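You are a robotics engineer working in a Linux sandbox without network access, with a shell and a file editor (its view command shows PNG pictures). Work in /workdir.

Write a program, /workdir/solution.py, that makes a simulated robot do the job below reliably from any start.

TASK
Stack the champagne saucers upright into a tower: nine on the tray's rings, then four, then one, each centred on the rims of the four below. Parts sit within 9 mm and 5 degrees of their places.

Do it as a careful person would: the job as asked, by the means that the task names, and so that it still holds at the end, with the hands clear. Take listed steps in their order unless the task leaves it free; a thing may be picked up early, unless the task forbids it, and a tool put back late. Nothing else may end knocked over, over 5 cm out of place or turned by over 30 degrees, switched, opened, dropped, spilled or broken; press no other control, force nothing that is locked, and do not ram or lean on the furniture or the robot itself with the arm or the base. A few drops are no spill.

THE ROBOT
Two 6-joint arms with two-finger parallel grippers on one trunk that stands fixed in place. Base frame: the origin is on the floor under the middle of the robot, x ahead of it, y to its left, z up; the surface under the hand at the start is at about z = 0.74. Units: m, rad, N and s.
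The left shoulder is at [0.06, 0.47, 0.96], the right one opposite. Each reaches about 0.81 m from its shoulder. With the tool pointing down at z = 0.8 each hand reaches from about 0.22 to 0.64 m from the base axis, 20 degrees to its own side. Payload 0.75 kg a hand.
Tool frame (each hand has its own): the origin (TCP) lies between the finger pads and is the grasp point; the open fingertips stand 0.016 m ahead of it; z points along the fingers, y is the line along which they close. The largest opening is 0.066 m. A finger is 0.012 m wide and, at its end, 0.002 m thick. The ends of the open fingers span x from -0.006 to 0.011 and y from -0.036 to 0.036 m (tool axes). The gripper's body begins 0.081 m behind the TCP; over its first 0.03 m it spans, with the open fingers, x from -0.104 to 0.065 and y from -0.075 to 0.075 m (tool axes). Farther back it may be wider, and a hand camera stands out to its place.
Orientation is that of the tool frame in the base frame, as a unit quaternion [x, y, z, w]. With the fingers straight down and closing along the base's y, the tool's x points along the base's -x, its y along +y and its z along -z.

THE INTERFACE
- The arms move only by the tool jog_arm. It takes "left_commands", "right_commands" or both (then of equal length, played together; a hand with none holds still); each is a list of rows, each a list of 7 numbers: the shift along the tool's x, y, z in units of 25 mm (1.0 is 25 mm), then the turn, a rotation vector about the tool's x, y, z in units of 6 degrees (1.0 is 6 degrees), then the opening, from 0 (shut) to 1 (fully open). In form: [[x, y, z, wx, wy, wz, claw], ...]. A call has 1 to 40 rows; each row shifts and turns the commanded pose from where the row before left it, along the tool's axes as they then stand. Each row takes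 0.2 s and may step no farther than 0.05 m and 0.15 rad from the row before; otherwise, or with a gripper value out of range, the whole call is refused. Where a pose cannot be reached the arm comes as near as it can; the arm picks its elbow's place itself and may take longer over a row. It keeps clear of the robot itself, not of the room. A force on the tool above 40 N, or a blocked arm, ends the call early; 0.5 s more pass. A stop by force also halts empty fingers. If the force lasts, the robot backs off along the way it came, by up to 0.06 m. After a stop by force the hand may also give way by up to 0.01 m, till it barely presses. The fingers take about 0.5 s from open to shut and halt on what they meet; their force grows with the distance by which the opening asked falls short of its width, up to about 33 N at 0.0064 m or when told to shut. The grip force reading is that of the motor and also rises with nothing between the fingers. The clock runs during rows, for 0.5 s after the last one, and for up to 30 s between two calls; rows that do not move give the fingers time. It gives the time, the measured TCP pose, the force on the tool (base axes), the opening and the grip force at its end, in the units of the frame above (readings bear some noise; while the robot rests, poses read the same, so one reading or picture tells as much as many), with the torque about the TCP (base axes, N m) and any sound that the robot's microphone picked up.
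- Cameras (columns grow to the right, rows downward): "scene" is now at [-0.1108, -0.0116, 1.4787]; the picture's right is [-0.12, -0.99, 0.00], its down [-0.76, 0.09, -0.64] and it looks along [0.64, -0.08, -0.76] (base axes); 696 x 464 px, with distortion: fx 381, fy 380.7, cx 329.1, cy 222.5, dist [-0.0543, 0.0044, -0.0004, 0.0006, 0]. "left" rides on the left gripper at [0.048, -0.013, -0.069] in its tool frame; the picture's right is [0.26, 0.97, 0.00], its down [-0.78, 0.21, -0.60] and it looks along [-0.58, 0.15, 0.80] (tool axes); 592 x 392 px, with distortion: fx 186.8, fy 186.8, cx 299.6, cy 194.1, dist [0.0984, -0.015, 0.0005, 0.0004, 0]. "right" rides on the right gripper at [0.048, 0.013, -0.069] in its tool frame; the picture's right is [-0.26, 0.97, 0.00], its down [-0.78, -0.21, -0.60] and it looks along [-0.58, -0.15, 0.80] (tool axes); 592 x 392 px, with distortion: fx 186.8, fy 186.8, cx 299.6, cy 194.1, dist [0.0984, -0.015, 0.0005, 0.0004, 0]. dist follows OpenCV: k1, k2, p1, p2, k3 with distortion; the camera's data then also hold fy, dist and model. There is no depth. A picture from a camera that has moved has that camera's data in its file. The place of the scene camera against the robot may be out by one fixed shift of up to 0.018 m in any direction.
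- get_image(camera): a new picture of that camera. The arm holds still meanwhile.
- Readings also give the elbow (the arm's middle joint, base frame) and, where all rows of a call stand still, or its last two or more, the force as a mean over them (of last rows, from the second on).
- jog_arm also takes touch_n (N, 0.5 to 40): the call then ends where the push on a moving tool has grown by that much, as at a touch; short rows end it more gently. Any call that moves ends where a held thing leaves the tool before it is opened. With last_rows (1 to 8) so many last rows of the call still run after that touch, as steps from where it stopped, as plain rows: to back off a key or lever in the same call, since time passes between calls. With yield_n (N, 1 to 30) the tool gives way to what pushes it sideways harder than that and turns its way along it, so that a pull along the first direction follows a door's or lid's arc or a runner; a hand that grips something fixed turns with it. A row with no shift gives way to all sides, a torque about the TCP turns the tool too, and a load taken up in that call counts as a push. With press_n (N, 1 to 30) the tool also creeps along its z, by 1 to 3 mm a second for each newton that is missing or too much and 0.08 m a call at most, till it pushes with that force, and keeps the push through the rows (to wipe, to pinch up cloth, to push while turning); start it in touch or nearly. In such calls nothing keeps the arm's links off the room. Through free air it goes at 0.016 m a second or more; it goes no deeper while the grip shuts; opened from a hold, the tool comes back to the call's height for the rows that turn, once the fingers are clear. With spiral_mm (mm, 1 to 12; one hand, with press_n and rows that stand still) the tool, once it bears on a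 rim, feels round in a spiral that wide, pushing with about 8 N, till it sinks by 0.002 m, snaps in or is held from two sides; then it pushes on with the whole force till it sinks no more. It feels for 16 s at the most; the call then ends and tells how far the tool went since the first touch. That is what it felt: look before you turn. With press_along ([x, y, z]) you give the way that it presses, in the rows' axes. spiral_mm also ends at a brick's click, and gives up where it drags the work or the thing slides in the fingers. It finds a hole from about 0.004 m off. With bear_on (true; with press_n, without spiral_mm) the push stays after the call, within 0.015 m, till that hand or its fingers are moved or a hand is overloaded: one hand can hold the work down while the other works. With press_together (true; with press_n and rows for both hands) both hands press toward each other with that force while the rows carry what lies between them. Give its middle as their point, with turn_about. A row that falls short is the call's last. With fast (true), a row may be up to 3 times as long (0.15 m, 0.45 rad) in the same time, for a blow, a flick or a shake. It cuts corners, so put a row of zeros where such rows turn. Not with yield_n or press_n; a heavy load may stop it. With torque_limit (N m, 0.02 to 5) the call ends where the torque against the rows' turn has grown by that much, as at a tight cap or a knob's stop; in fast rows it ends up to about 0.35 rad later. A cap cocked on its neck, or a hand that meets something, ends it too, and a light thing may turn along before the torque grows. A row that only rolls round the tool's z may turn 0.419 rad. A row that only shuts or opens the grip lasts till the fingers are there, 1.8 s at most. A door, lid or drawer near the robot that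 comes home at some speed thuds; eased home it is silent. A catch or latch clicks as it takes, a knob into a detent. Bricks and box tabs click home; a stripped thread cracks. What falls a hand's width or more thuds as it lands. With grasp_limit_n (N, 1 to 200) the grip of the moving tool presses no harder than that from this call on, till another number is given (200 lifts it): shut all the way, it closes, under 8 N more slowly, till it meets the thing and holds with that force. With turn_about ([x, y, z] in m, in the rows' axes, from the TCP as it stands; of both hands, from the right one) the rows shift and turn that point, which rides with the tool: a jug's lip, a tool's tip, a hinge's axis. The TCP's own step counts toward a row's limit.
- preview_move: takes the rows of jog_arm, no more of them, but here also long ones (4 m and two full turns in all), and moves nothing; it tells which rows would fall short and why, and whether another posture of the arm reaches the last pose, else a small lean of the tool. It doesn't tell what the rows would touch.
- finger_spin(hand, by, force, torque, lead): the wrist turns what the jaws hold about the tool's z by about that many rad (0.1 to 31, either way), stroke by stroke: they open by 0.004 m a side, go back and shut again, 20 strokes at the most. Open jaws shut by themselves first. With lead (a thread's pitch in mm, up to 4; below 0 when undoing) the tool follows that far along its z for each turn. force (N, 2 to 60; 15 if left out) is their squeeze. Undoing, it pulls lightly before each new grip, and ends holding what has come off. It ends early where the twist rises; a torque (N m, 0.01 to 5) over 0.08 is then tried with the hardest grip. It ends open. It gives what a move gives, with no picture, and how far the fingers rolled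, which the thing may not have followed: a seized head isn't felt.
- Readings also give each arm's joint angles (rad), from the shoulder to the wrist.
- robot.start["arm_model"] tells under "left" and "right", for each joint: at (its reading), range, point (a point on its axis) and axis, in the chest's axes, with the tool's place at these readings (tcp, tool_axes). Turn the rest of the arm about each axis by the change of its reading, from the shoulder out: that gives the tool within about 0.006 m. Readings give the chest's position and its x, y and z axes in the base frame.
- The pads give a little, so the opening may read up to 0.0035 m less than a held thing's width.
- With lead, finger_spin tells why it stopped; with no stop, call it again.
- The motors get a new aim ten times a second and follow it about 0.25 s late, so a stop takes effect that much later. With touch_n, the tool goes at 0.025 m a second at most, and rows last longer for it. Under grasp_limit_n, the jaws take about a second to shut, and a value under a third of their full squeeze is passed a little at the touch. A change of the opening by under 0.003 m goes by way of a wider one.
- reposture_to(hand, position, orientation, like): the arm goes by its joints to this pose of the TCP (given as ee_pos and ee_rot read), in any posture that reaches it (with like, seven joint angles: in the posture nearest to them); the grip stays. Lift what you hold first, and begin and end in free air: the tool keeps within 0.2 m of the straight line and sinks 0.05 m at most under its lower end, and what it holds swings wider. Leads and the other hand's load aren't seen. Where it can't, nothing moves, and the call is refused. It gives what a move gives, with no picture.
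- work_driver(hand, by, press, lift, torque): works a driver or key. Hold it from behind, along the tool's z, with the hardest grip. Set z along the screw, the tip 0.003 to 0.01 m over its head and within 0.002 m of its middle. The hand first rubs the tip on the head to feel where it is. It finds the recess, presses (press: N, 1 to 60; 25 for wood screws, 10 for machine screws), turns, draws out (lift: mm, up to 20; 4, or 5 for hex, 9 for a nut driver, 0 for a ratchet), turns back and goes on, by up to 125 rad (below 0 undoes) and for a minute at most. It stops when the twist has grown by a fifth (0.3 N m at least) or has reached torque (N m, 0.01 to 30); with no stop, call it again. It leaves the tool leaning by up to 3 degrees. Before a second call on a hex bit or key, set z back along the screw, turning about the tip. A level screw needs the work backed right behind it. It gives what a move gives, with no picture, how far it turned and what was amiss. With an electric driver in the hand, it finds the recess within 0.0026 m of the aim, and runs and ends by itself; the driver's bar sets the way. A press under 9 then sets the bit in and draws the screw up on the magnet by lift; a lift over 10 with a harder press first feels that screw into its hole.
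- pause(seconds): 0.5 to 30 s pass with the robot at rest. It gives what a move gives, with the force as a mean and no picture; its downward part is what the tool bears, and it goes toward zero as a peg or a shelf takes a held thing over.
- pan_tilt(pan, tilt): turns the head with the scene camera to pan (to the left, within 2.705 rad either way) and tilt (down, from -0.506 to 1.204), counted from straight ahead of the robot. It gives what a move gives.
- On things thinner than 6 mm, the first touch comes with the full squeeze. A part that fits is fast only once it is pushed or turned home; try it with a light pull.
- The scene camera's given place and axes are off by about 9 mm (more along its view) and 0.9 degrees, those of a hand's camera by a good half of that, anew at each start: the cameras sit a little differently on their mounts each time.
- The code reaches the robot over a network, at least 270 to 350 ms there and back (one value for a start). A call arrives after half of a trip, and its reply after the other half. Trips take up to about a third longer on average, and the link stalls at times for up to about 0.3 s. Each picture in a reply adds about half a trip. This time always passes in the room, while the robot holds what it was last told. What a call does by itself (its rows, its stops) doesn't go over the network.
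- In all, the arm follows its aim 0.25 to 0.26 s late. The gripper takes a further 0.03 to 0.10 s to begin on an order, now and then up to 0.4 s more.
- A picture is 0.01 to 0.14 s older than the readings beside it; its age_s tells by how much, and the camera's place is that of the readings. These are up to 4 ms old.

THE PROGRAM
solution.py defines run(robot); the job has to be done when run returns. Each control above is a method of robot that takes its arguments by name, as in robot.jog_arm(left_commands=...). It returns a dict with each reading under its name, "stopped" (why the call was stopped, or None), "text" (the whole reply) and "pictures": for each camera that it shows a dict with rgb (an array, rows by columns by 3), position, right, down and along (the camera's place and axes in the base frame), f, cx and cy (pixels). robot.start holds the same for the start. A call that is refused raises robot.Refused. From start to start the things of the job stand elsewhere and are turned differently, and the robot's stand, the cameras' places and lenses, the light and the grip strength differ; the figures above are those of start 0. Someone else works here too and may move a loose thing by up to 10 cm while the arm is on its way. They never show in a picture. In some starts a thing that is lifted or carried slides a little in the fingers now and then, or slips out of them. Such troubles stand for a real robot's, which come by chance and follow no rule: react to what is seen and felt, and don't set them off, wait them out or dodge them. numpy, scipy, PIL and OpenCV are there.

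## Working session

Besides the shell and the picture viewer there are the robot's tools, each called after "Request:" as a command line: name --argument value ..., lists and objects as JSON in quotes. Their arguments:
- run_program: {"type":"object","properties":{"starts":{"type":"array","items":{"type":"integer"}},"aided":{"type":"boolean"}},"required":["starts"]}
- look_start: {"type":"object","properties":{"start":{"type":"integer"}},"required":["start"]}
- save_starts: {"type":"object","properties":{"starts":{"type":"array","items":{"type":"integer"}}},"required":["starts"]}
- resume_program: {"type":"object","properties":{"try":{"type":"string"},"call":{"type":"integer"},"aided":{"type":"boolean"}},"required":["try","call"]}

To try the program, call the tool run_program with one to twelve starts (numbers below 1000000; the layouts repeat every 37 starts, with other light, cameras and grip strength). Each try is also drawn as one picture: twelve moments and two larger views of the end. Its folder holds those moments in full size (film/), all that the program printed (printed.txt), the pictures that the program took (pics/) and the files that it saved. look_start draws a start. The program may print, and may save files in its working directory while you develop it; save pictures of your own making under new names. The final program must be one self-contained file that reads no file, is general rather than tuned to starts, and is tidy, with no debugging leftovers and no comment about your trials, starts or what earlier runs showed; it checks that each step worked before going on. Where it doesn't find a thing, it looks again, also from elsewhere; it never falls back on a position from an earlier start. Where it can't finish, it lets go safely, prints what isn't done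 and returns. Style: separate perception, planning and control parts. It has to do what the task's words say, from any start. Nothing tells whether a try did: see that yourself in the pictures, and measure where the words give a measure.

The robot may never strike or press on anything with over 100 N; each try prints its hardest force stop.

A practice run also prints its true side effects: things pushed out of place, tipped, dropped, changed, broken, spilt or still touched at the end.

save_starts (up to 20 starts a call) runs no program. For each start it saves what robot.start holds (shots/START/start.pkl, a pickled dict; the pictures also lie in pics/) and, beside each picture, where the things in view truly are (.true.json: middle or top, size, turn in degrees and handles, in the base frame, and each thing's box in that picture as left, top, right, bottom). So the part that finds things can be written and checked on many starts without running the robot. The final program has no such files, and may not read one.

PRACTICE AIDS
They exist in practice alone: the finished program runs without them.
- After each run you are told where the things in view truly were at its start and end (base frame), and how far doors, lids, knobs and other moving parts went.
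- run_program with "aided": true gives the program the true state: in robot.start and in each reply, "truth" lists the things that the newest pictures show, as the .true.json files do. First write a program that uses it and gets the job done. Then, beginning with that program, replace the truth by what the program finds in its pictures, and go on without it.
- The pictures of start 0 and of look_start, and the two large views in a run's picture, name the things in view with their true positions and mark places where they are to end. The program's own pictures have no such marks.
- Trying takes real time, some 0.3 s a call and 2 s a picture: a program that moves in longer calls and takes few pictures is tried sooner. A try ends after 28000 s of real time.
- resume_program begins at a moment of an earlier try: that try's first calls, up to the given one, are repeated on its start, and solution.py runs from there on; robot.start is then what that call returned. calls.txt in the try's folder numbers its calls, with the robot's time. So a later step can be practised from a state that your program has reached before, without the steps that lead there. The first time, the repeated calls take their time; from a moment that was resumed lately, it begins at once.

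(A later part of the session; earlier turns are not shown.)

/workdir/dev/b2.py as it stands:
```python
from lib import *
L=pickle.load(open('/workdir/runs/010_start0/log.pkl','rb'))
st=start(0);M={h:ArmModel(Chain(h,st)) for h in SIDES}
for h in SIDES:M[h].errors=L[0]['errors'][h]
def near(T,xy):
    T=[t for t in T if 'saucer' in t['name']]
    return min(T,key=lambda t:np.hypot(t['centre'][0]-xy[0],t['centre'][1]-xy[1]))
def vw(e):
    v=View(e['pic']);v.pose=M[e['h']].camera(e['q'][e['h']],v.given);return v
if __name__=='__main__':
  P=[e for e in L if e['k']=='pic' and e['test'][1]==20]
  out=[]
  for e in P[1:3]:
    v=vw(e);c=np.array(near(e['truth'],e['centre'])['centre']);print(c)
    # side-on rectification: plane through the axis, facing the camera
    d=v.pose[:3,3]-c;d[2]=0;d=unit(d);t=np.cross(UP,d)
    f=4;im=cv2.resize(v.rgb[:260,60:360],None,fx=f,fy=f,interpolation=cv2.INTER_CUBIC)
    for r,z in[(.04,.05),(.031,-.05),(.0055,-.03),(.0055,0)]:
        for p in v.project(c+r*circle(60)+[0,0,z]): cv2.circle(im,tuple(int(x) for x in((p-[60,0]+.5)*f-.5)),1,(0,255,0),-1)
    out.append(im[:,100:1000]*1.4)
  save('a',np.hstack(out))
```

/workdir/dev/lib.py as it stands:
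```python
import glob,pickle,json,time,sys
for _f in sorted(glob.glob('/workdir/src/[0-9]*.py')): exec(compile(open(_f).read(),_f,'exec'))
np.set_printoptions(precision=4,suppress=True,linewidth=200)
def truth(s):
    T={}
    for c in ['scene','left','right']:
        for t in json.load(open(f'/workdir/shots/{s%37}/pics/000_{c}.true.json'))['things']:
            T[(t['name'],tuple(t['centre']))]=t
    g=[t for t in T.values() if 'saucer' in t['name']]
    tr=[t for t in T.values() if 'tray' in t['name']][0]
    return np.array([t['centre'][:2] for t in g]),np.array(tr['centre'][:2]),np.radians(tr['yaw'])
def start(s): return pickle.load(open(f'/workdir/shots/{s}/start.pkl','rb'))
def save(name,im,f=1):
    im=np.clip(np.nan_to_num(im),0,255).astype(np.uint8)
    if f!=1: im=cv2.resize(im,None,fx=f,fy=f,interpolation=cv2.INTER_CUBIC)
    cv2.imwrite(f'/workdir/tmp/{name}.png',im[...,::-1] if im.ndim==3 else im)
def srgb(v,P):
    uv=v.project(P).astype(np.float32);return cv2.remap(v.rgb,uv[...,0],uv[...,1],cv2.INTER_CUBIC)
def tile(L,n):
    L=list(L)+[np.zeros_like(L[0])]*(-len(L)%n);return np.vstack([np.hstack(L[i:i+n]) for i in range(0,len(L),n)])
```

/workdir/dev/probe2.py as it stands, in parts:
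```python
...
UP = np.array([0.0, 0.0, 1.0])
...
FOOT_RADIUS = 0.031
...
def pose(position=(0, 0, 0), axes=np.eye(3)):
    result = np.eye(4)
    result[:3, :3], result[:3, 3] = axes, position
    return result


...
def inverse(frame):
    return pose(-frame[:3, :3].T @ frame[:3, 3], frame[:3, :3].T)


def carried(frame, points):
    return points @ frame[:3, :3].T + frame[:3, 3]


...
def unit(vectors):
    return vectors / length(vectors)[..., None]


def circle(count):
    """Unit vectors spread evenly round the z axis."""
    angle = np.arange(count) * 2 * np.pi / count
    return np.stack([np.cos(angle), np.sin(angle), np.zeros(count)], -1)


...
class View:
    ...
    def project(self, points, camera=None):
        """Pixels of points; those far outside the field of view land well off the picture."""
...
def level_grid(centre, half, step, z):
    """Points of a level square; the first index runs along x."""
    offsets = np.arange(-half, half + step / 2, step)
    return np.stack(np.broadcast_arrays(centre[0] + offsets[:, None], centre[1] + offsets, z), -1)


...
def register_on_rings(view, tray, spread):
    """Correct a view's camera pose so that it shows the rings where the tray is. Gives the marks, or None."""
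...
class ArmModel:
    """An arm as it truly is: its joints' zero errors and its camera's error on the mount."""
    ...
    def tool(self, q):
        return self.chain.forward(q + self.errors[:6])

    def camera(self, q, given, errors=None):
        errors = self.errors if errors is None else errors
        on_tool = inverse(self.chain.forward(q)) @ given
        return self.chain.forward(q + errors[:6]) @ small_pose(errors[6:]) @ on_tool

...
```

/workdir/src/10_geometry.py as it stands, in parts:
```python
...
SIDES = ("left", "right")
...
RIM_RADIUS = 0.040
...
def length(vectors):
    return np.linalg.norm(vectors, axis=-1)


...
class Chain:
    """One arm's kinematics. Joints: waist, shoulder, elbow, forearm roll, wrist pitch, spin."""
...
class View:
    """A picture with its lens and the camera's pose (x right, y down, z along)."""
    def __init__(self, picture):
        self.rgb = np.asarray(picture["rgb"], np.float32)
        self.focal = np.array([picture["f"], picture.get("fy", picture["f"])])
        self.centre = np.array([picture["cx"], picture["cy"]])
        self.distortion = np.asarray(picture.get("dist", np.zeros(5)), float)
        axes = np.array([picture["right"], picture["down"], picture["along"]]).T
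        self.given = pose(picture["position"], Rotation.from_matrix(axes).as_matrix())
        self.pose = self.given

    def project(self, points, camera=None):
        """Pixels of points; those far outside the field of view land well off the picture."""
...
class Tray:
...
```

View /workdir/tmp/a.png

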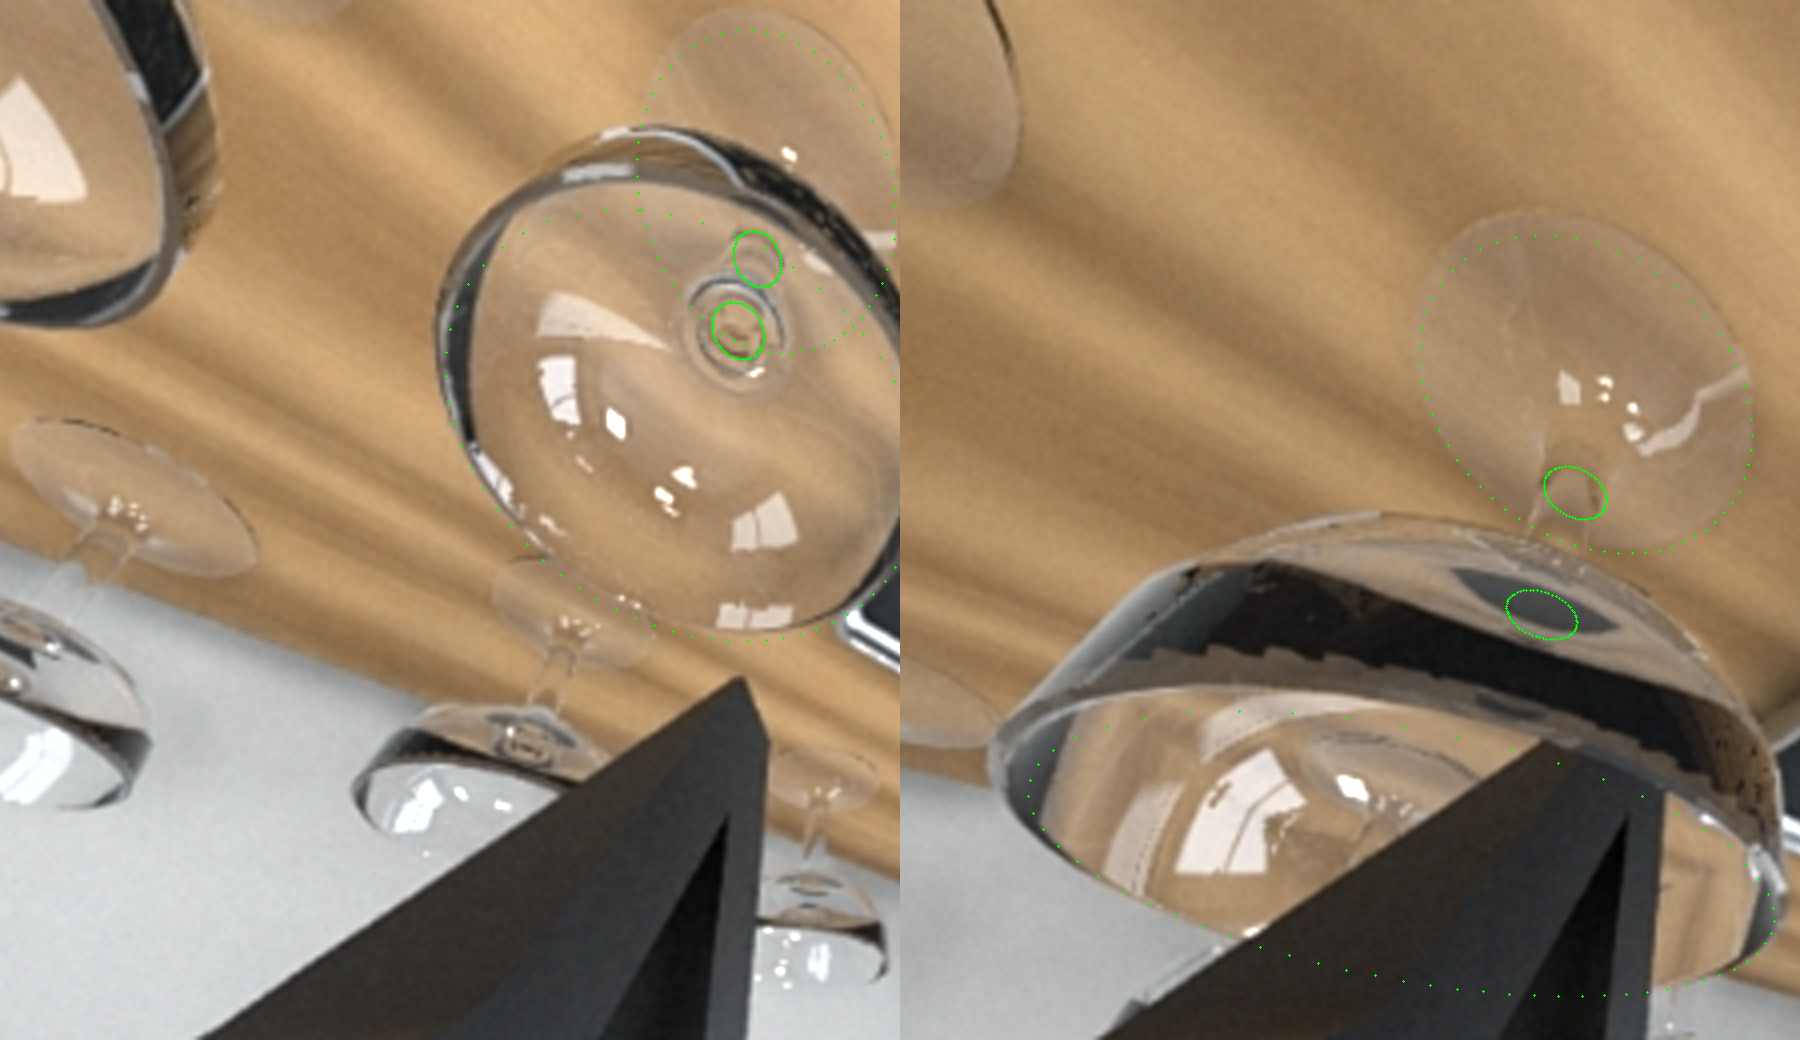

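```bash
cd /workdir; cat > src/30_glass.py <<'E'


# ======================================================================================
# Perception: a saucer's outline, matched against the edges of a picture
# ======================================================================================

BOWL = np.array([(0.040, 0.0), (0.0385, -0.010), (0.037, -0.020), (0.033, -0.029), (0.025, -0.037),
                 (0.014, -0.043), (0.0055, -0.047)])
FOOT_TOP = -0.098
FINGER = np.array([(x * half, y, z) for z, half, faces in ((0.016, 0.004, (0.0, 0.002)), (0.0, 0.009, (0.001, 0.010)),
                                                           (-0.05, 0.027, (0.004, 0.030)))
                   for x in (-1, 1) for y in faces])


class Edges:
    """How well each pixel of a view shows an edge or a thin line, for each direction across it."""

    DIRECTIONS = 16

    def __init__(self, view, hidden=None):
        self.view = view
        self.seen = np.ones(view.rgb.shape[:2], bool) if hidden is None else ~hidden
        image = np.log(view.rgb + 30)
        u, v = np.meshgrid(*[np.arange(-7, 8)] * 2)
        strengths = []
        for angle in np.arange(self.DIRECTIONS) * np.pi / self.DIRECTIONS:
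            across = (u * np.cos(angle) + v * np.sin(angle)) / 1.0
            bell = np.exp(-across ** 2 / 2 - (v * np.cos(angle) - u * np.sin(angle)) ** 2 / (2 * 2.8 ** 2))
            step, line = across * bell, (across ** 2 - (across ** 2 * bell).sum() / bell.sum()) * bell
            power = sum(cv2.filter2D(image, -1, kernel / np.abs(kernel).sum()) ** 2 for kernel in (step, line))
            strengths.append(np.sqrt(power.sum(-1)))
        strengths = np.array(strengths)
        noise = np.median(strengths[:, ::4, ::4])
        rival = cv2.dilate(strengths.max(0), cv2.getStructuringElement(cv2.MORPH_ELLIPSE, (5, 5)))
        self.maps = {0: np.maximum(strengths - noise, 0) / (rival + 1.5 * noise)}

    def softened(self, blur):
        if blur not in self.maps:
            self.maps[blur] = np.array([cv2.GaussianBlur(m, (0, 0), blur) for m in self.maps[0]])
        return self.maps[blur]

    def along(self, points, tangents, blur=0):
        """The evidence at points of curves; NaN where they are out of sight."""
        pixels, normals = self.view.normals(points, tangents)
        turn = np.rint(np.arctan2(normals[..., 1], normals[..., 0]) * self.DIRECTIONS / np.pi).astype(int)
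        height, width = self.seen.shape
        x, y = np.clip(pixels[..., 0], 0, width - 1.001), np.clip(pixels[..., 1], 0, height - 1.001)
        column, row = x.astype(int), y.astype(int)
        seen = self.seen[row, column] & (x == pixels[..., 0]) & (y == pixels[..., 1])
        flat, at = self.softened(blur).ravel(), (turn % self.DIRECTIONS * height + row) * width + column
        x, y = x - column, y - row
        value = ((flat[at] * (1 - x) + flat[at + 1] * x) * (1 - y)
                 + (flat[at + width] * (1 - x) + flat[at + width + 1] * x) * y)
        return np.where(seen, value, np.nan)


def finger_mask(view, tool, opening):
    mask = np.zeros(view.rgb.shape[:2], np.uint8)
    for sign in (-1, 1):
        corners = (FINGER + [0, opening / 2, 0]) * [1, sign, 1]
        points = np.linspace(corners[:, None], corners[None], 8).reshape(-1, 3)
        pixels = view.project(carried(tool, points))
        cv2.fillConvexPoly(mask, cv2.convexHull(np.rint(pixels[pixels[:, 0] > -999]).astype(np.int32)), 1)
    return cv2.dilate(mask, np.ones((11, 11))) > 0


def outline(eye, bowl=None):
    """Points and tangents of what is seen of a saucer from `eye`: the rim, the bowl's contour, the foot's edge.

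    All is in the saucer's frame, whose origin is the middle of the rim."""
    bowl = BOWL if bowl is None else bowl
    heights = np.linspace(bowl[-1, 1], 0, 48)
    radii = np.interp(heights, bowl[::-1, 1], bowl[::-1, 0])
    rim, foot = circle(56), circle(40)
    rings = (radii[:, None, None] * circle(120) + heights[:, None, None] * UP).reshape(-1, 3)
    look = unit(-eye - [0, 0, 0.015])
    sideways = unit(np.cross(look, [0.3, 0.01, 1.0] if abs(look[2]) < 0.9 else [1.0, 0, 0]))
    axes = np.array([sideways, np.cross(look, sideways), look]).T

    def flat(points):
        local = (points - eye) @ axes
        return local[:, :2] / local[:, 2:]

    fan = circle(40)
    chosen = rings[(flat(rings) @ fan[:, :2].T).argmax(0)]
    lower = chosen[:, 2] < -0.002
    contour_tangents = np.cross(UP, fan) @ axes.T
    foot_points = FOOT_RADIUS * foot + FOOT_TOP * UP
    beside_bowl = ((flat(foot_points) @ fan[:, :2].T) > (flat(chosen) * fan[:, :2]).sum(1) + 0.015).any(1)
    return [(bowl[0, 0] * rim, np.cross(UP, rim)), (chosen[lower], contour_tangents[lower]),
            (foot_points[beside_bowl], np.cross(UP, foot)[beside_bowl])]
E
cat > dev/b3.py <<'E'
from b2 import *
P=[e for e in L if e['k']=='pic' and e['tag']=='lift']
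out=[]
for e in [P[2],P[3],P[8],P[5]]:
    v=vw(e);h=e['h'];t=time.time();m=finger_mask(v,M[h].tool(e['q'][h]),e['reply'][h+'_width']);E=Edges(v,m);print(time.time()-t)
    a=v.rgb.copy()*1.3;a[m]+=[40,0,0]
    out+=[a[:260],np.repeat(E.maps[0].max(0)[:260,:,None]*255,3,2)]
save('a',tile(out,2),1.4)
E
cd dev; python b3.py
```

```text
0.8188791275024414
0.8115034103393555
0.7687320709228516
0.7279074192047119
```

View /workdir/tmp/a.png

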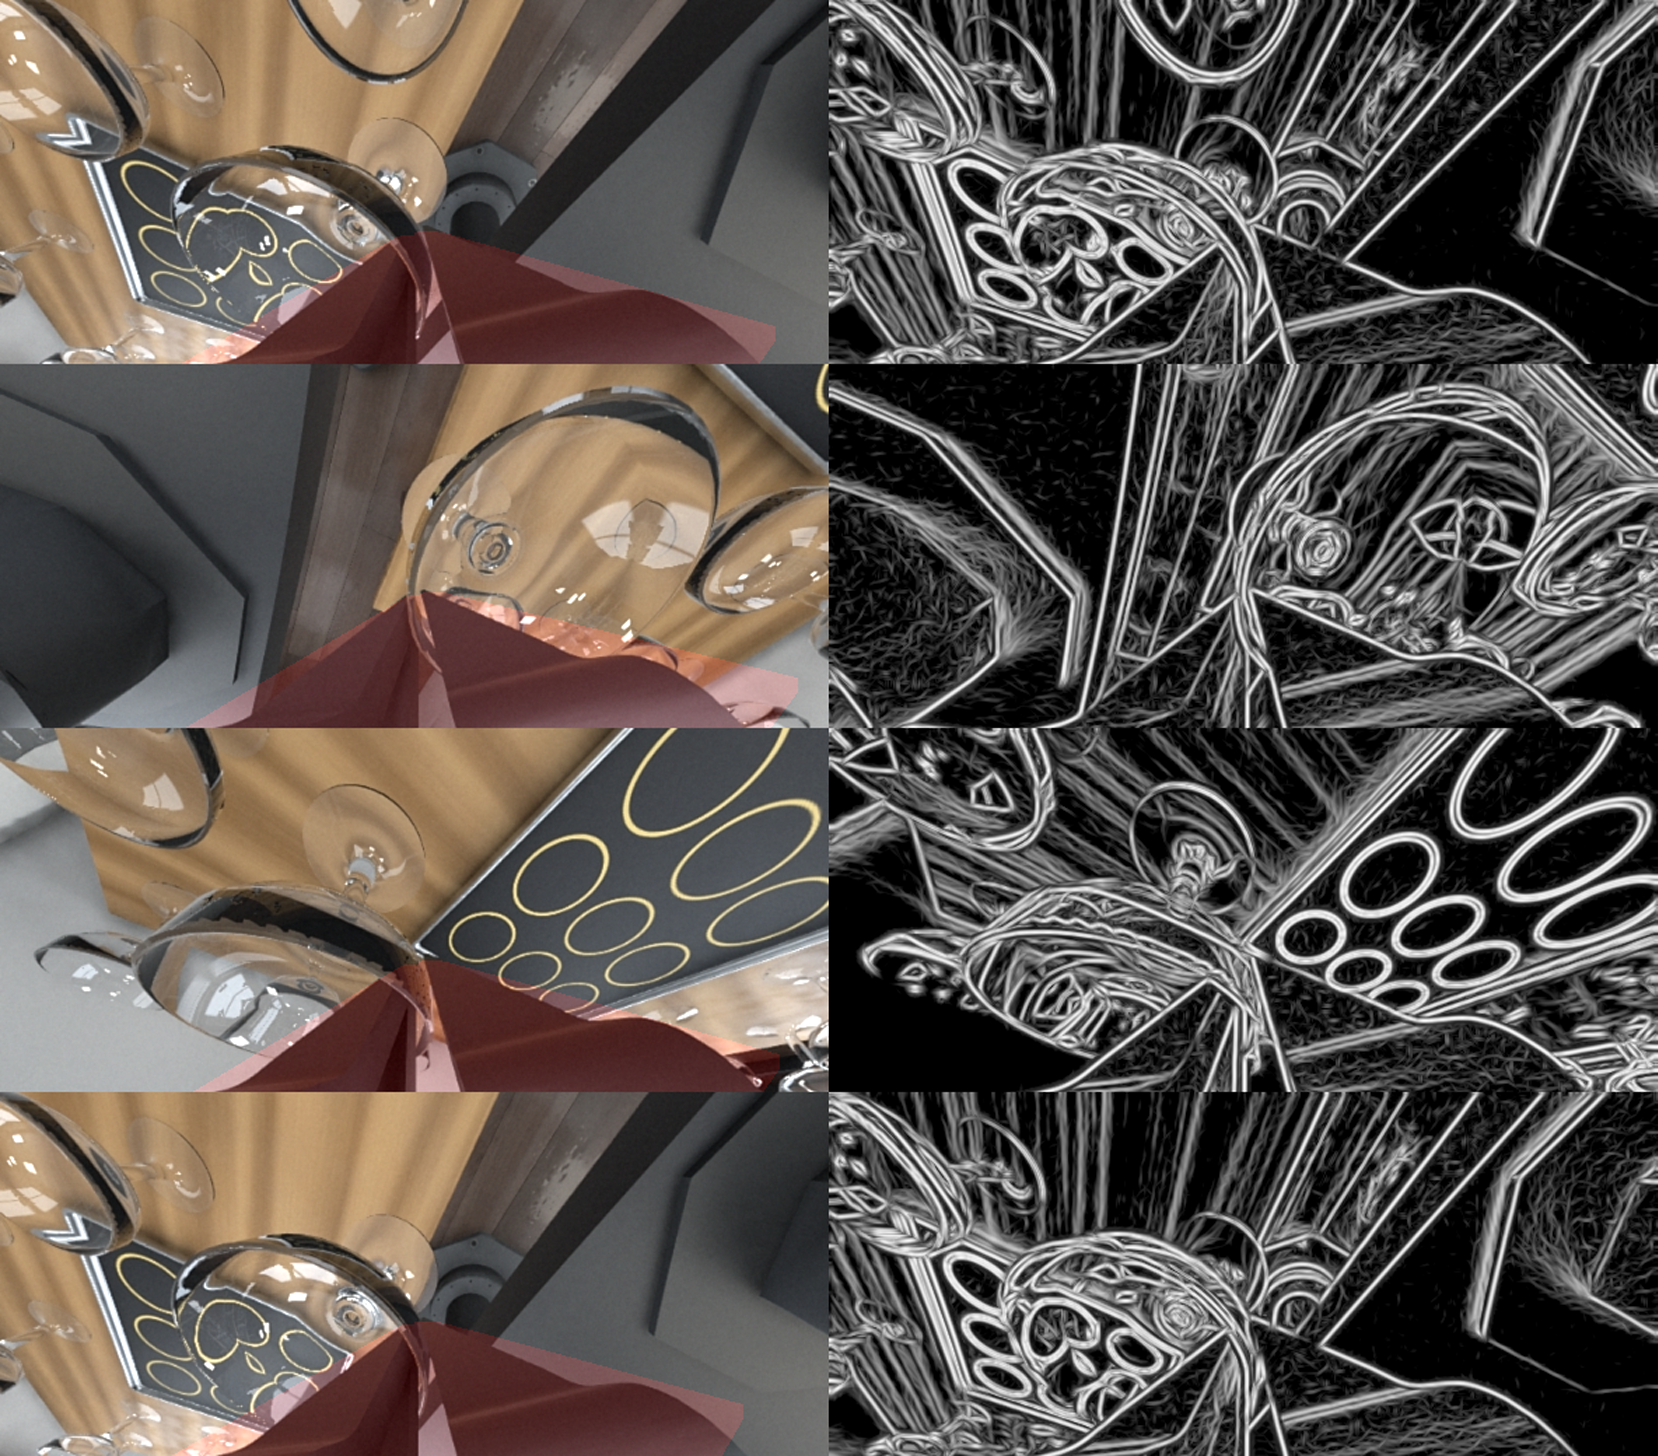

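```bash
cd /workdir; python - <<'E'
s=open('src/30_glass.py').read()
s=s.replace("""        rival = cv2.dilate(strengths.max(0), cv2.getStructuringElement(cv2.MORPH_ELLIPSE, (5, 5)))
""","""        rival = np.maximum(*[share * cv2.dilate(strengths.max(0), cv2.getStructuringElement(cv2.MORPH_ELLIPSE, (n, n)))
                             for share, n in ((1.0, 5), (0.4, 11))])
""")
s+='''

def outline_scores(edges, saucer, candidates, blur=0):
    """Mean evidence along rim, bowl and foot for candidate poses near `saucer`, with the counts of points in sight."""
    parts = outline(carried(inverse(saucer), edges.view.pose[:3, 3]))
    points, tangents = (np.concatenate(column) for column in zip(*parts))
    turns = candidates[:, :3, :3].transpose(0, 2, 1)
    values = edges.along(points @ turns + candidates[:, None, :3, 3], tangents @ turns, blur)
    return np.split(values, np.cumsum([len(part[0]) for part in parts])[:-1], axis=1)


def moved_about(saucer, pivot, changes):
    """Poses of a saucer after shifts and turns (rows of six) in the axes of `pivot`."""
    motions = np.tile(np.eye(4), (len(changes), 1, 1))
    motions[:, :3, :3], motions[:, :3, 3] = Rotation.from_rotvec(changes[:, 3:]).as_matrix(), changes[:, :3]
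    return pivot @ motions @ inverse(pivot) @ saucer


def fit_outline(edges, saucer, pivot, spread, count=1500):
    """Search the saucer's pose by annealed sampling. `spread` is its uncertainty along and about the pivot's axes."""
    random, spread = np.random.default_rng(0), np.asarray(spread, float)
    draws, best = random.normal(size=(2 * count, 6)) * (spread > 0), saucer
    for blur, jitter in ((3, 0.35), (3, 0.25), (2, 0.18), (2, 0.12), (1, 0.08), (1, 0.05), (0, 0.03), (0, 0.015), (0, 0)):
        candidates = moved_about(saucer, pivot, draws * spread)
        values = np.hstack(outline_scores(edges, best, candidates, blur))
        scores = np.nansum(values - 0.2, axis=1) - 0.25 * (draws ** 2).sum(1)
        order = np.argsort(-scores)[:count // 20]
        best, parents = candidates[order[0]], draws[order]
        pairs = random.integers(len(parents), size=(3, count))
        draws = np.vstack([parents, parents[pairs[0]] + 0.4 * (parents[pairs[1]] - parents[pairs[2]])
                           + jitter * random.normal(size=(count, 6)) * (spread > 0)])
    return best, scores.max()
'''
open('src/30_glass.py','w').write(s)
E
cat >> dev/lib.py <<'E'
def draw(v,G,f=3,box=(60,0,532,260),gain=1.3):
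    im=cv2.resize(v.rgb[box[1]:box[3],box[0]:box[2]]*gain,None,fx=f,fy=f,interpolation=cv2.INTER_CUBIC)
    for g in (G if isinstance(G,list) else [G]):
      for (P,_),col in zip(outline(carried(inverse(g),v.pose[:3,3])),[(0,255,0),(255,0,255),(0,255,255)]):
        for p in v.project(carried(g,P)): cv2.circle(im,tuple(int(round(x)) for x in((p-box[:2]+.5)*f-.5)),2 if f>2 else 1,col,-1)
    return im
def tilt(G): return np.degrees(np.arccos(min(1,G[2,2])))
E
cat > dev/b3.py <<'E'
from b2 import *
P=[e for e in L if e['k']=='pic']
out=[];keep=[]
for e in P:
    v=vw(e);h=e['h'];T=M[h].tool(e['q'][h]);m=finger_mask(v,T,e['reply'][h+'_width']);E=Edges(v,m)
    t=near(e['truth'],e['centre']);c=np.array(t['centre']);G0=pose(c+[0,0,.05]);t0=time.time()
    if e['tag'] in('shut','lift'):G,s=fit_outline(E,G0,pose(c),[.003,.003,.002,.08,.08,0])
    else:G,s=fit_outline(E,G0,pose(c),[.004,.004,.002,0,0,0],400)
    print(e['test'][:3],e['tag'],((carried(G,np.array([0,0,-.05]))-c)*1e3).round(1),'tilt',round(tilt(G),1),t['tilt'],'s',round(s,1),[(np.nanmean(x).round(2),np.isfinite(x).sum()) for x in outline_scores(E,G,G[None])],round(time.time()-t0,1))
    if e['tag']=='lift':out.append(draw(v,G,2,(80,0,532,240)))
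    keep.append((e,G))
save('a',tile(out[2:],2));pickle.dump([(i,G) for i,(e,G) in enumerate(keep)],open('/workdir/tmp/fits.pkl','wb'))
E
cd dev; python b3.py 2>&1 | sed 's/np.float64//g;s/np.int64//g'
```

```text
/workdir/dev/b3.py:9: RuntimeWarning: Mean of empty slice
  print(e['test'][:3],e['tag'],((carried(G,np.array([0,0,-.05]))-c)*1e3).round(1),'tilt',round(tilt(G),1),t['tilt'],'s',round(s,1),[(np.nanmean(x).round(2),np.isfinite(x).sum()) for x in outline_scores(E,G,G[None])],round(time.time()-t0,1))
(1, 0, 12) above [-4.  -2.7 -0.8] tilt 0.0 0 s 29.4 [((0.66), (56)), ((0.77), (7)), ((0.2), (12))] 0.1
(1, 0, 12) near [-5.  -0.4 -0.4] tilt 0.0 0 s 27.1 [((0.7), (42)), ((0.53), (11)), ((0.36), (17))] 0.1
(1, 0, 12) down [-3.9  0.  -0.8] tilt 0.0 0 s 26.9 [((0.69), (40)), ((0.48), (13)), ((0.37), (23))] 0.1
(1, 0, 12) shut [-4.  -2.3  0.1] tilt 7.0 6 s 22.1 [((0.6), (30)), ((0.73), (9)), ((0.55), (18))] 0.3
(1, 0, 12) lift [-3.3 -1.1 -1.1] tilt 5.3 4 s 21.6 [((0.59), (30)), ((0.75), (9)), ((0.52), (18))] 0.2
(1, 0, 12) above [-4.6 -1.6 -2.4] tilt 0.0 0 s 32.2 [((0.68), (56)), ((0.71), (9)), ((0.3), (14))] 0.1
(1, 0, 12) near [-4.4 -0.3 -0.9] tilt 0.0 0 s 27.3 [((0.68), (43)), ((0.59), (11)), ((0.35), (17))] 0.1
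(1, 0, 12) down [-4.1 -0.7 -0.8] tilt 0.0 0 s 30.0 [((0.72), (41)), ((0.54), (12)), ((0.42), (23))] 0.1
(1, 0, 12) shut [-3.7 -0.8 -0.9] tilt 7.0 7 s 21.6 [((0.58), (29)), ((0.75), (10)), ((0.52), (19))] 0.3
(1, 0, 12) lift [-0.7  0.5 -2.5] tilt 4.9 3 s 25.7 [((0.77), (46)), ((nan), (0)), ((nan), (0))] 0.2
(1, 0, 12) above [-4.2 -2.6 -0.4] tilt 0.0 0 s 29.5 [((0.69), (56)), ((0.85), (5)), ((0.13), (9))] 0.1
(1, 0, 12) near [-3.3 -2.3 -1. ] tilt 0.0 0 s 29.3 [((0.65), (51)), ((0.79), (9)), ((0.27), (15))] 0.1
(1, 0, 12) down [-3.  -0.8 -0.3] tilt 0.0 0 s 24.3 [((0.58), (35)), ((0.56), (13)), ((0.44), (26))] 0.1
(1, 0, 12) shut [-3.3 -1.  -0.7] tilt 0.7 0 s 22.3 [((0.66), (28)), ((0.59), (9)), ((0.44), (23))] 0.3
(1, 0, 12) lift [-4.2 -0.8 -1. ] tilt 6.3 6 s 28.3 [((0.61), (29)), ((0.62), (10)), ((0.73), (25))] 0.3
(-1, 0, 6) above [-4.7 -1.3 -3.6] tilt 0.0 0 s 30.4 [((0.76), (56)), ((nan), (0)), ((nan), (0))] 0.1
(-1, 0, 6) near [-3.  -1.4 -3.8] tilt 0.0 0 s 25.5 [((0.71), (50)), ((nan), (0)), ((0.41), (4))] 0.1
(-1, 0, 6) down [-4.  -1.6 -0.1] tilt 0.0 0 s 24.1 [((0.65), (39)), ((0.52), (8)), ((0.5), (15))] 0.1
(-1, 0, 6) shut [-4.3 -1.1 -0.2] tilt 0.7 0 s 23.6 [((0.7), (32)), ((0.56), (8)), ((0.55), (14))] 0.2
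(-1, 0, 6) lift [-4.5  0.1 -0.9] tilt 6.4 6 s 23.8 [((0.64), (33)), ((0.67), (8)), ((0.65), (15))] 0.2
(1, 0, 18) above [-4.  -2.8 -0.7] tilt 0.0 0 s 33.6 [((0.7), (56)), ((0.75), (8)), ((0.34), (12))] 0.1
(1, 0, 18) near [-4.   0.1 -1.9] tilt 0.0 0 s 32.3 [((0.65), (53)), ((0.64), (11)), ((0.45), (16))] 0.1
(1, 0, 18) down [-3.7 -0.5 -0.6] tilt 0.0 0 s 27.3 [((0.6), (37)), ((0.6), (14)), ((0.45), (28))] 0.1
(1, 0, 18) shut [-3.2 -1.3 -1.3] tilt 12.4 12 s 23.9 [((0.67), (31)), ((0.79), (9)), ((0.57), (17))] 0.3
(1, 0, 18) lift [-4.5 -1.4 -0.5] tilt 11.4 11 s 25.1 [((0.69), (30)), ((0.69), (9)), ((0.69), (17))] 0.3
(1, 0, 12) above [-3.4 -2.2 -0.7] tilt 0.0 0 s 32.0 [((0.67), (56)), ((0.82), (7)), ((0.32), (12))] 0.1
(1, 0, 12) near [-2.9 -2.  -0.8] tilt 0.0 0 s 30.8 [((0.66), (52)), ((0.69), (9)), ((0.39), (15))] 0.1
(1, 0, 12) down [-4.5 -1.2  0.4] tilt 0.0 0 s 26.5 [((0.61), (37)), ((0.63), (13)), ((0.43), (26))] 0.1
(1, 0, 12) shut [-3.9 -1.2  0.1] tilt 3.5 3 s 25.9 [((0.67), (30)), ((0.61), (10)), ((0.61), (20))] 0.3
(1, 0, 12) lift [-4.8 -0.8 -1.3] tilt 2.4 3 s 25.3 [((0.67), (28)), ((0.6), (9)), ((0.62), (22))] 0.3
(1, -30, 10) above [-3.6 -3.1 -1.5] tilt 0.0 0 s 21.5 [((0.76), (39)), ((nan), (0)), ((nan), (0))] 0.1
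(1, -30, 10) near [-4.7 -1.4 -2.6] tilt 0.0 0 s 19.4 [((0.74), (37)), ((nan), (0)), ((0.34), (1))] 0.1
(1, -30, 10) down [-2.9 -3.   0.2] tilt 0.0 0 s 23.3 [((0.61), (36)), ((0.78), (9)), ((0.4), (17))] 0.1
(1, -30, 10) shut [-4.2  2.7 -3.2] tilt 6.4 5 s 16.6 [((0.79), (28)), ((0.64), (2)), ((0.49), (4))] 0.2
(1, -30, 10) lift [-3.9 -1.7  0.7] tilt 5.4 7 s 13.8 [((0.73), (27)), ((0.26), (2)), ((0.25), (5))] 0.2
(-1, -50, 8) above [-1.7 -1.9 -0.2] tilt 0.0 0 s 12.4 [((0.77), (22)), ((nan), (0)), ((nan), (0))] 0.1
(-1, -50, 8) near [-4.6 -0.3 -1. ] tilt 0.0 0 s 17.0 [((0.78), (30)), ((nan), (0)), ((nan), (0))] 0.1
(-1, -50, 8) down [-3.1 -0.7 -0.6] tilt 0.0 0 s 20.1 [((0.73), (38)), ((nan), (0)), ((nan), (0))] 0.1
(-1, -50, 8) shut [-1.4  0.  -1.2] tilt 5.9 1 s 16.5 [((0.72), (33)), ((nan), (0)), ((nan), (0))] 0.2
(-1, -50, 8) lift [-3.5 -0.5 -1.5] tilt 2.1 3 s 17.2 [((0.74), (33)), ((nan), (0)), ((nan), (0))] 0.2
(1, 20, 10) above [-2.  -0.6 -2.3] tilt 0.0 0 s 32.5 [((0.7), (56)), ((0.62), (10)), ((0.35), (6))] 0.1
(1, 20, 10) near [-2.7 -1.  -1.4] tilt 0.0 0 s 33.0 [((0.66), (56)), ((0.5), (12)), ((0.4), (20))] 0.1
(1, 20, 10) down [-3.1 -1.8  0.2] tilt 0.0 0 s 32.2 [((0.68), (36)), ((0.61), (15)), ((0.44), (38))] 0.1
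(1, 20, 10) shut [-3.4 -1.8 -0.4] tilt 1.1 1 s 26.8 [((0.72), (26)), ((0.47), (12)), ((0.55), (31))] 0.3
(1, 20, 10) lift [-4.  -2.   0.4] tilt 1.5 2 s 31.5 [((0.73), (28)), ((0.53), (12)), ((0.63), (31))] 0.3
```

View /workdir/tmp/a.png

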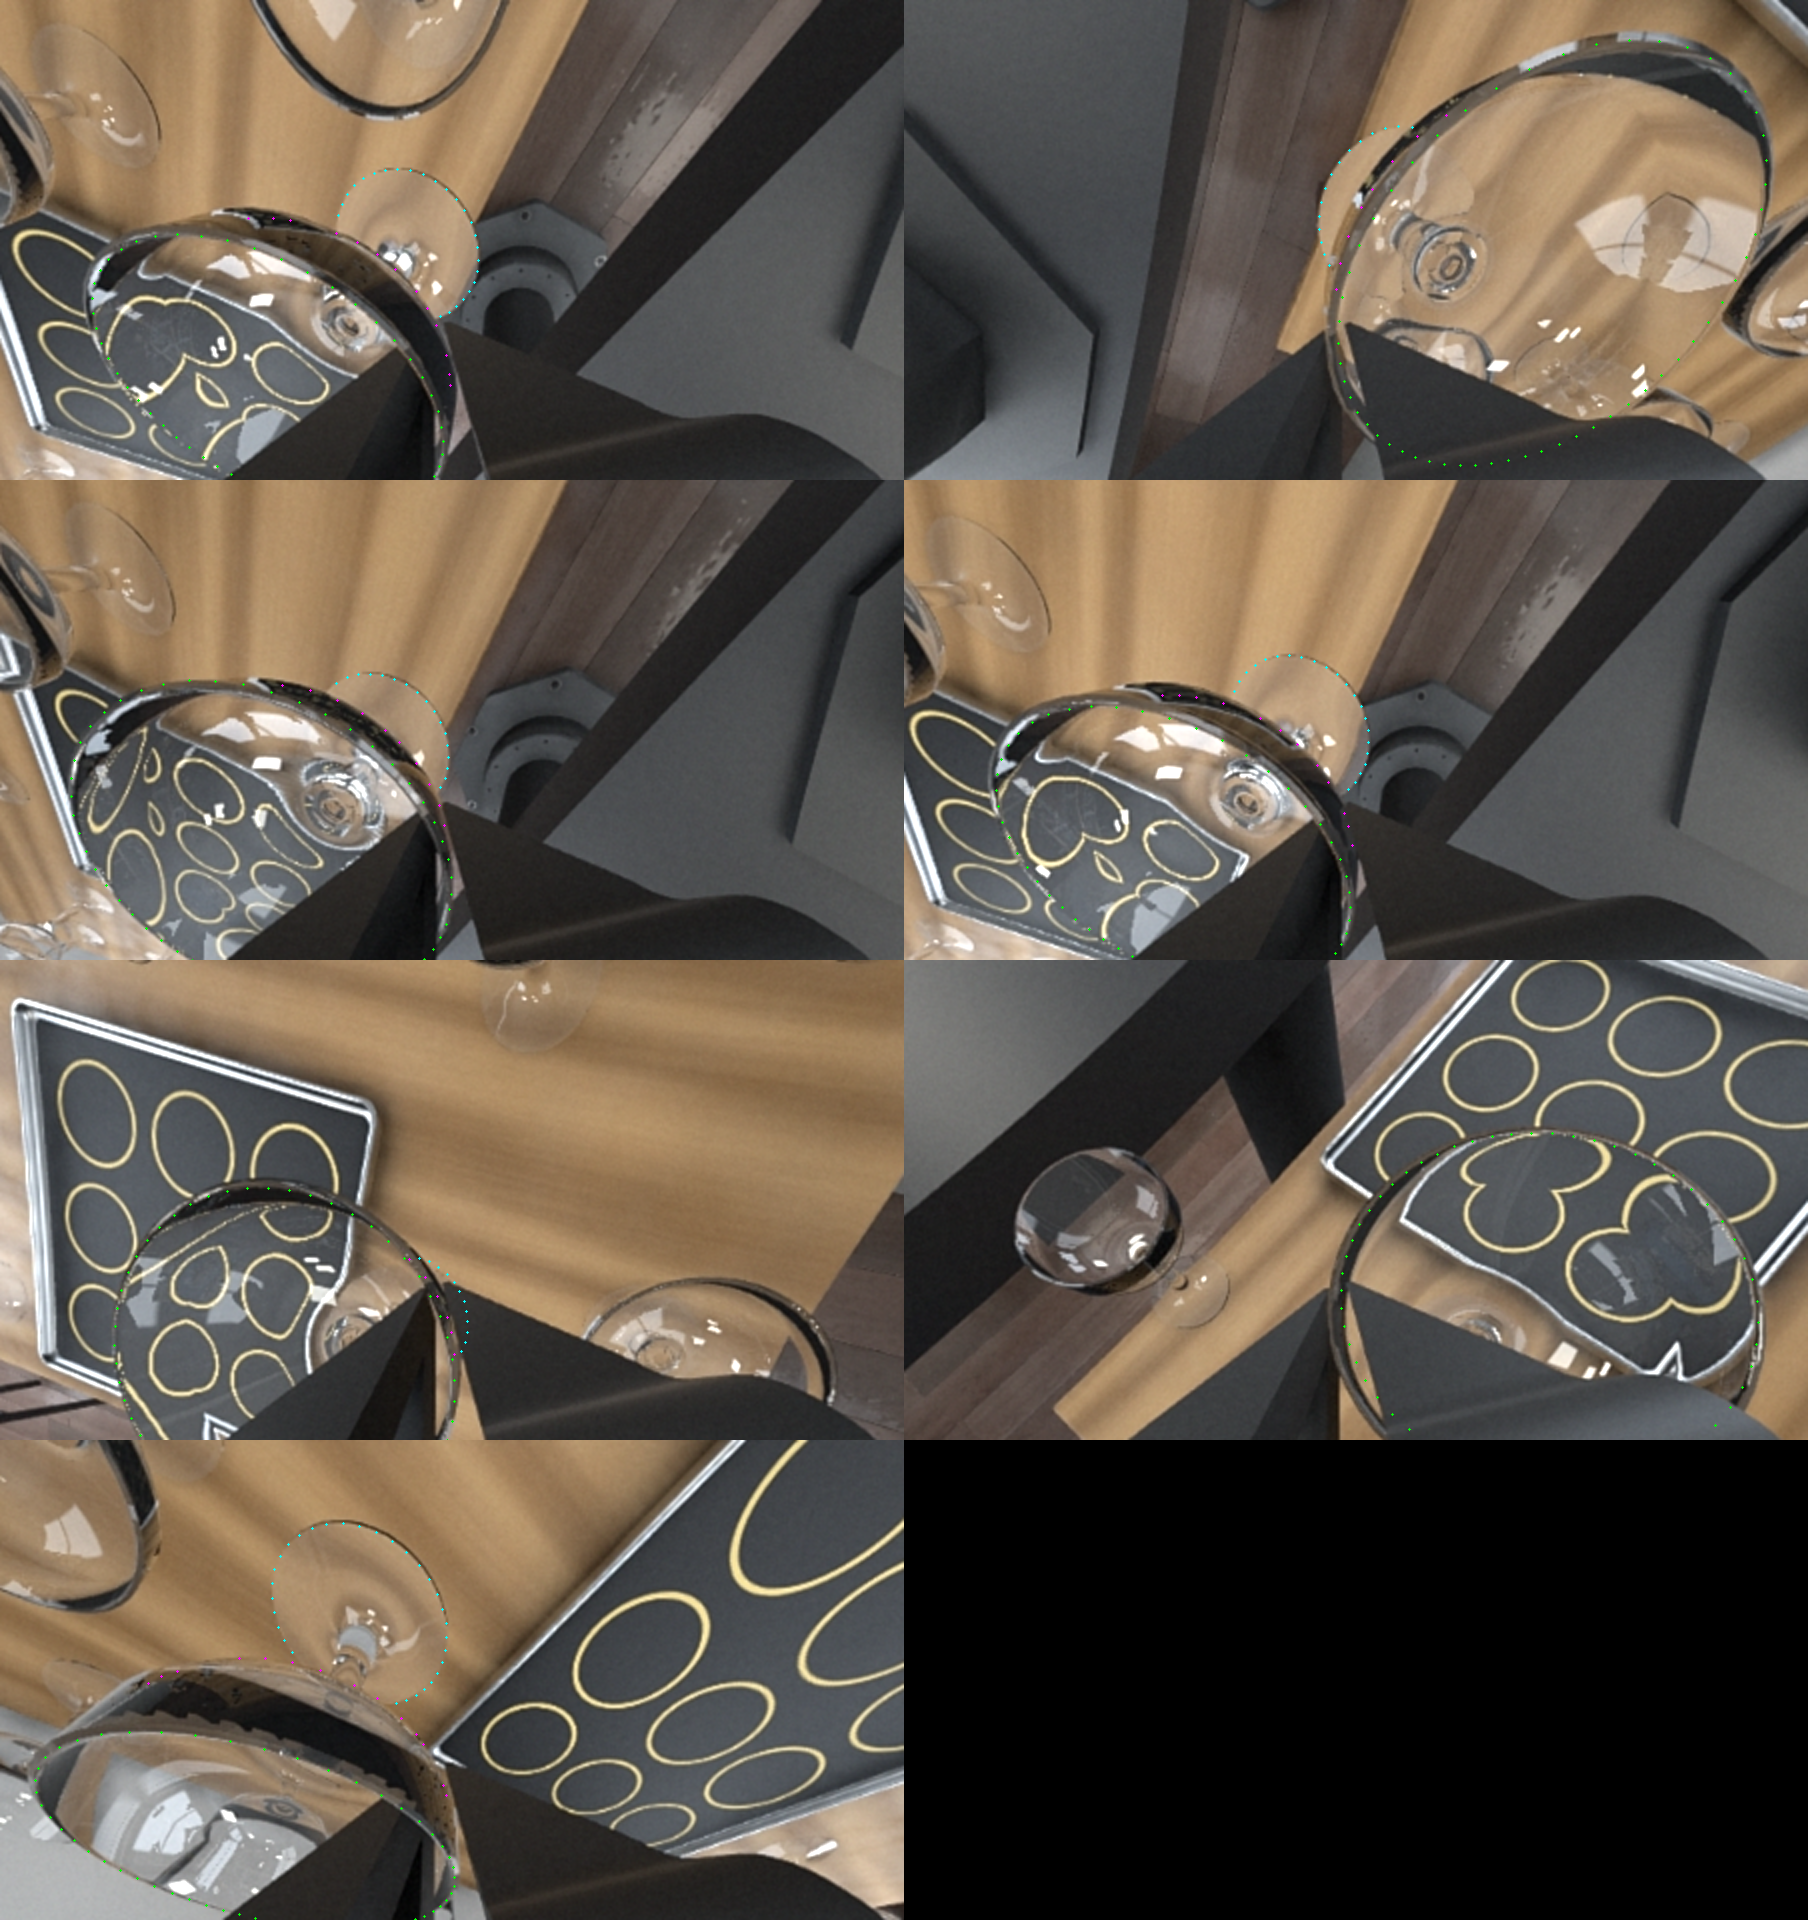

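```bash
cd /workdir; cat > dev/b4.py <<'E'
from b2 import *
import warnings;warnings.simplefilter('ignore')
P=[e for e in L if e['k']=='pic'];F=dict(pickle.load(open('/workdir/tmp/fits.pkl','rb')))
D=np.arange(-3,4.1,.5)*1e-3;acc={}
for i,e in enumerate(P):
    if e['test'][1]<0 or e['tag']=='above':continue
    v=vw(e);h=e['h'];T=M[h].tool(e['q'][h]);E=Edges(v,finger_mask(v,T,e['reply'][h+'_width']));G=F[i]
    eye=carried(inverse(G),v.pose[:3,3]);parts=outline(eye)
    for name,(p,t) in zip(('rim','bowl','foot'),parts):
        if not len(p):continue
        r=unit(p*[1,1,0]);val=np.array([E.along(carried(G,p+r*d),t@G[:3,:3].T) for d in D]).T
        for pp,rr,x in zip(p,r,val):
            c=rr@unit(eye*[1,1,0])
            k=(name,int(round(pp[2]/.005))*5) if name=='bowl' else (name,int(round(c*1.4)))
            acc.setdefault(k,[]).append(x)
print(' '*18,(D*1e3))
for k in sorted(acc):print(f'{str(k):14}{len(acc[k]):4}',(np.nanmean(acc[k],0)*100).round().astype(int))
E
cd dev; python b4.py
```

```text
                   [-3.  -2.5 -2.  -1.5 -1.  -0.5  0.   0.5  1.   1.5  2.   2.5  3.   3.5  4. ]
('bowl', -30)   80 [46 49 51 52 55 60 63 57 41 26 17 13 13 14 15]
('bowl', -20)  214 [44 43 43 44 48 54 60 59 52 43 37 29 17  9  7]
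('foot', -1)    35 [10 14 21 31 39 45 45 40 31 22 15 13 13 14 15]
('foot', 0)    115 [12 14 17 22 30 37 39 35 27 20 15 13 11 11 10]
('foot', 1)    403 [ 7  9 12 20 34 46 53 52 43 31 20 13 10  9  8]
('rim', -1)    600 [29 33 38 43 49 57 62 59 52 46 40 34 30 26 23]
('rim', 0)     368 [50 47 44 46 52 64 70 60 47 35 26 18 13 12 11]
('rim', 1)     600 [27 33 39 38 40 55 67 52 46 46 45 37 32 27 24]
```

```bash
cd /workdir; python - <<'E'
s=open('src/30_glass.py').read()
a=s.index('class Edges:');b=s.index('    def softened')
s=s[:a]+'''def edge_maps(rgb, directions):
    """How well each pixel shows an edge or a thin line (0 to 1), for each of some directions across it."""
    image = np.log(rgb + 30)
    u, v = np.meshgrid(*[np.arange(-7, 8)] * 2)
    strengths = []
    for angle in np.arange(directions) * np.pi / directions:
        across, along = u * np.cos(angle) + v * np.sin(angle), v * np.cos(angle) - u * np.sin(angle)
        bell = np.exp(-(across ** 2 + (along / 2.8) ** 2) / 2)
        step, line = across * bell, (across ** 2 - np.average(across ** 2, weights=bell)) * bell
        power = sum(cv2.filter2D(image, -1, kernel / np.abs(kernel).sum()) ** 2 for kernel in (step, line))
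        strengths.append(np.sqrt(power[..., 0] + power[..., 1] + power[..., 2]))
    strengths = np.array(strengths)
    noise, strongest = np.median(strengths[:, ::4, ::4]) + 1e-3, strengths.max(0)
    rival = np.maximum(*[share * cv2.dilate(strongest, cv2.getStructuringElement(cv2.MORPH_ELLIPSE, (size, size)))
                         for share, size in ((1.0, 5), (0.4, 11))])
    return np.maximum(strengths - noise, 0) / (rival + 1.5 * noise)


class Edges:
    """The edges of a view."""

    DIRECTIONS = 16

    def __init__(self, view):
        self.view = view
        self.maps = {0: edge_maps(view.rgb, self.DIRECTIONS)}

'''+s[b:]
s=s.replace("self.seen.shape","self.view.hidden.shape").replace("seen = self.seen[row, column]","seen = ~self.view.hidden[row, column]")
s+='''

def rim_map(view, grid):
    """For each point of a level grid: the evidence for a rim round it, and how far the view may be trusted there."""
    pixels = view.project(grid).astype(np.float32)
    top = cv2.remap(view.rgb, pixels, None, cv2.INTER_LINEAR, borderMode=cv2.BORDER_REPLICATE)
    seen = cv2.remap(np.float32(~view.hidden), pixels, None, cv2.INTER_NEAREST)
    maps = edge_maps(top, 8) * seen
    radius = RIM_RADIUS / (grid[1, 0, 0] - grid[0, 0, 0])
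    u, v = np.meshgrid(*[np.arange(-int(radius) - 3, int(radius) + 4)] * 2)
    ring = np.exp(-(np.hypot(u, v) - radius) ** 2 / 2)
    ring /= ring.sum()
    turn = np.rint(np.arctan2(v, u) * 8 / np.pi) % 8
    evidence = sum(cv2.filter2D(maps[k] - maps[(k + 4) % 8], -1, ring * (turn == k)) for k in range(8))
    share = cv2.filter2D(seen, -1, ring)
    rays = view.pose[:3, 3] - grid
    sharpness = view.focal[0] * rays[..., 2] / length(rays) ** 2
    steep = np.clip((rays[..., 2] / length(rays) - 0.35) / 0.3, 0, 1)
    return evidence / np.maximum(share, 0.3), np.clip(2 * share - 1, 0, 1) * steep * np.clip(sharpness / 500, 0, 1)
'''
open('src/30_glass.py','w').write(s)
s=open('src/10_geometry.py').read()
s=s.replace("        self.pose = self.given\n","        self.pose = self.given\n        self.hidden = np.zeros(self.rgb.shape[:2], bool)\n")
open('src/10_geometry.py','w').write(s)
E
cat > dev/b5.py <<'E'
from lib import *
L=pickle.load(open('/workdir/runs/007_start0/log.pkl','rb'))
st=start(0);M={h:ArmModel(Chain(h,st)) for h in SIDES}
for h in SIDES:M[h].errors=L[-1]['errors'][h]
tray=Tray(*L[-1]['tray'])
grid=level_grid((.47,0),.6,.002,.84)[120:-120]
S=W=0;out=[]
for e in L:
    if e['k']!='pic':continue
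    v=View(e['pic']);h=e['h']
    if h=='scene':register_on_rings(v,tray,[.02]*3+[.02]*3)
    else:v.pose=M[h].camera(e['q'][h],v.given);v.hidden=finger_mask(v,M[h].tool(e['q'][h]),e['reply'][h+'_width'])
    t=time.time();s,w=rim_map(v,grid);print(h,time.time()-t);S=S+s*w;W=W+w
    if len(out)<6:out+=[srgb(v,grid),np.dstack([s*400*(w>0),s*400*(w>0),w*100])]
F=S/(W+.5);out[-2:]=[np.dstack([F*500]*3),np.dstack([W*30]*3)] if 1 else []
save('a',tile([o[::-1,::-1] for o in out],3))
g,_,_=truth(0)
for k in range(18):
    i=np.unravel_index(F.argmax(),F.shape);p=grid[i][:2];d=g-p;j=length(d).argmin();print(p,F[i].round(2),W[i].round(1),(d[j]*1e3).round());F[length(grid[...,:2]-p)<.07]=0
E
cd dev; python b5.py
```

```text
scene 0.43780946731567383
left 0.4288160800933838
left 0.42737555503845215
left 0.4264047145843506
left 0.41364288330078125
left 0.41568899154663086
left 0.4227139949798584
left 0.4197080135345459
left 0.41809773445129395
right 0.42179417610168457
right 0.41357851028442383
right 0.41248273849487305
right 0.40899109840393066
right 0.4016265869140625
right 0.39990735054016113
right 0.4031491279602051
right 0.398240327835083
[0.324 0.162] 0.43 2.2 [4. 3.]
[ 0.312 -0.272] 0.4 1.8 [ 6. -1.]
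[0.448 0.184] 0.4 2.4 [3. 2.]
[0.368 0.304] 0.39 1.5 [3. 3.]
[0.484 0.302] 0.33 1.0 [3. 3.]
[ 0.632 -0.266] 0.31 1.0 [4. 2.]
[ 0.466 -0.268] 0.31 0.9 [ 5. -0.]
[ 0.314 -0.396] 0.3 1.0 [4. 1.]
[0.576 0.182] 0.27 0.7 [3. 3.]
[0.634 0.006] 0.24 0.7 [4. 2.]
[ 0.666 -0.122] 0.24 0.6 [5. 3.]
[0.606 0.306] 0.22 0.5 [4. 3.]
[ 0.468 -0.386] 0.22 0.6 [ 5. -0.]
[ 0.678 -0.398] 0.17 0.3 [6. 1.]
[ 0.662 -0.198] 0.14 1.0 [-26. -66.]
[0.532 0.054] 0.13 3.1 [106. -46.]
[0.394 0.126] 0.13 4.9 [-66.  39.]
[0.212 0.364] 0.12 0.8 [159. -57.]
```

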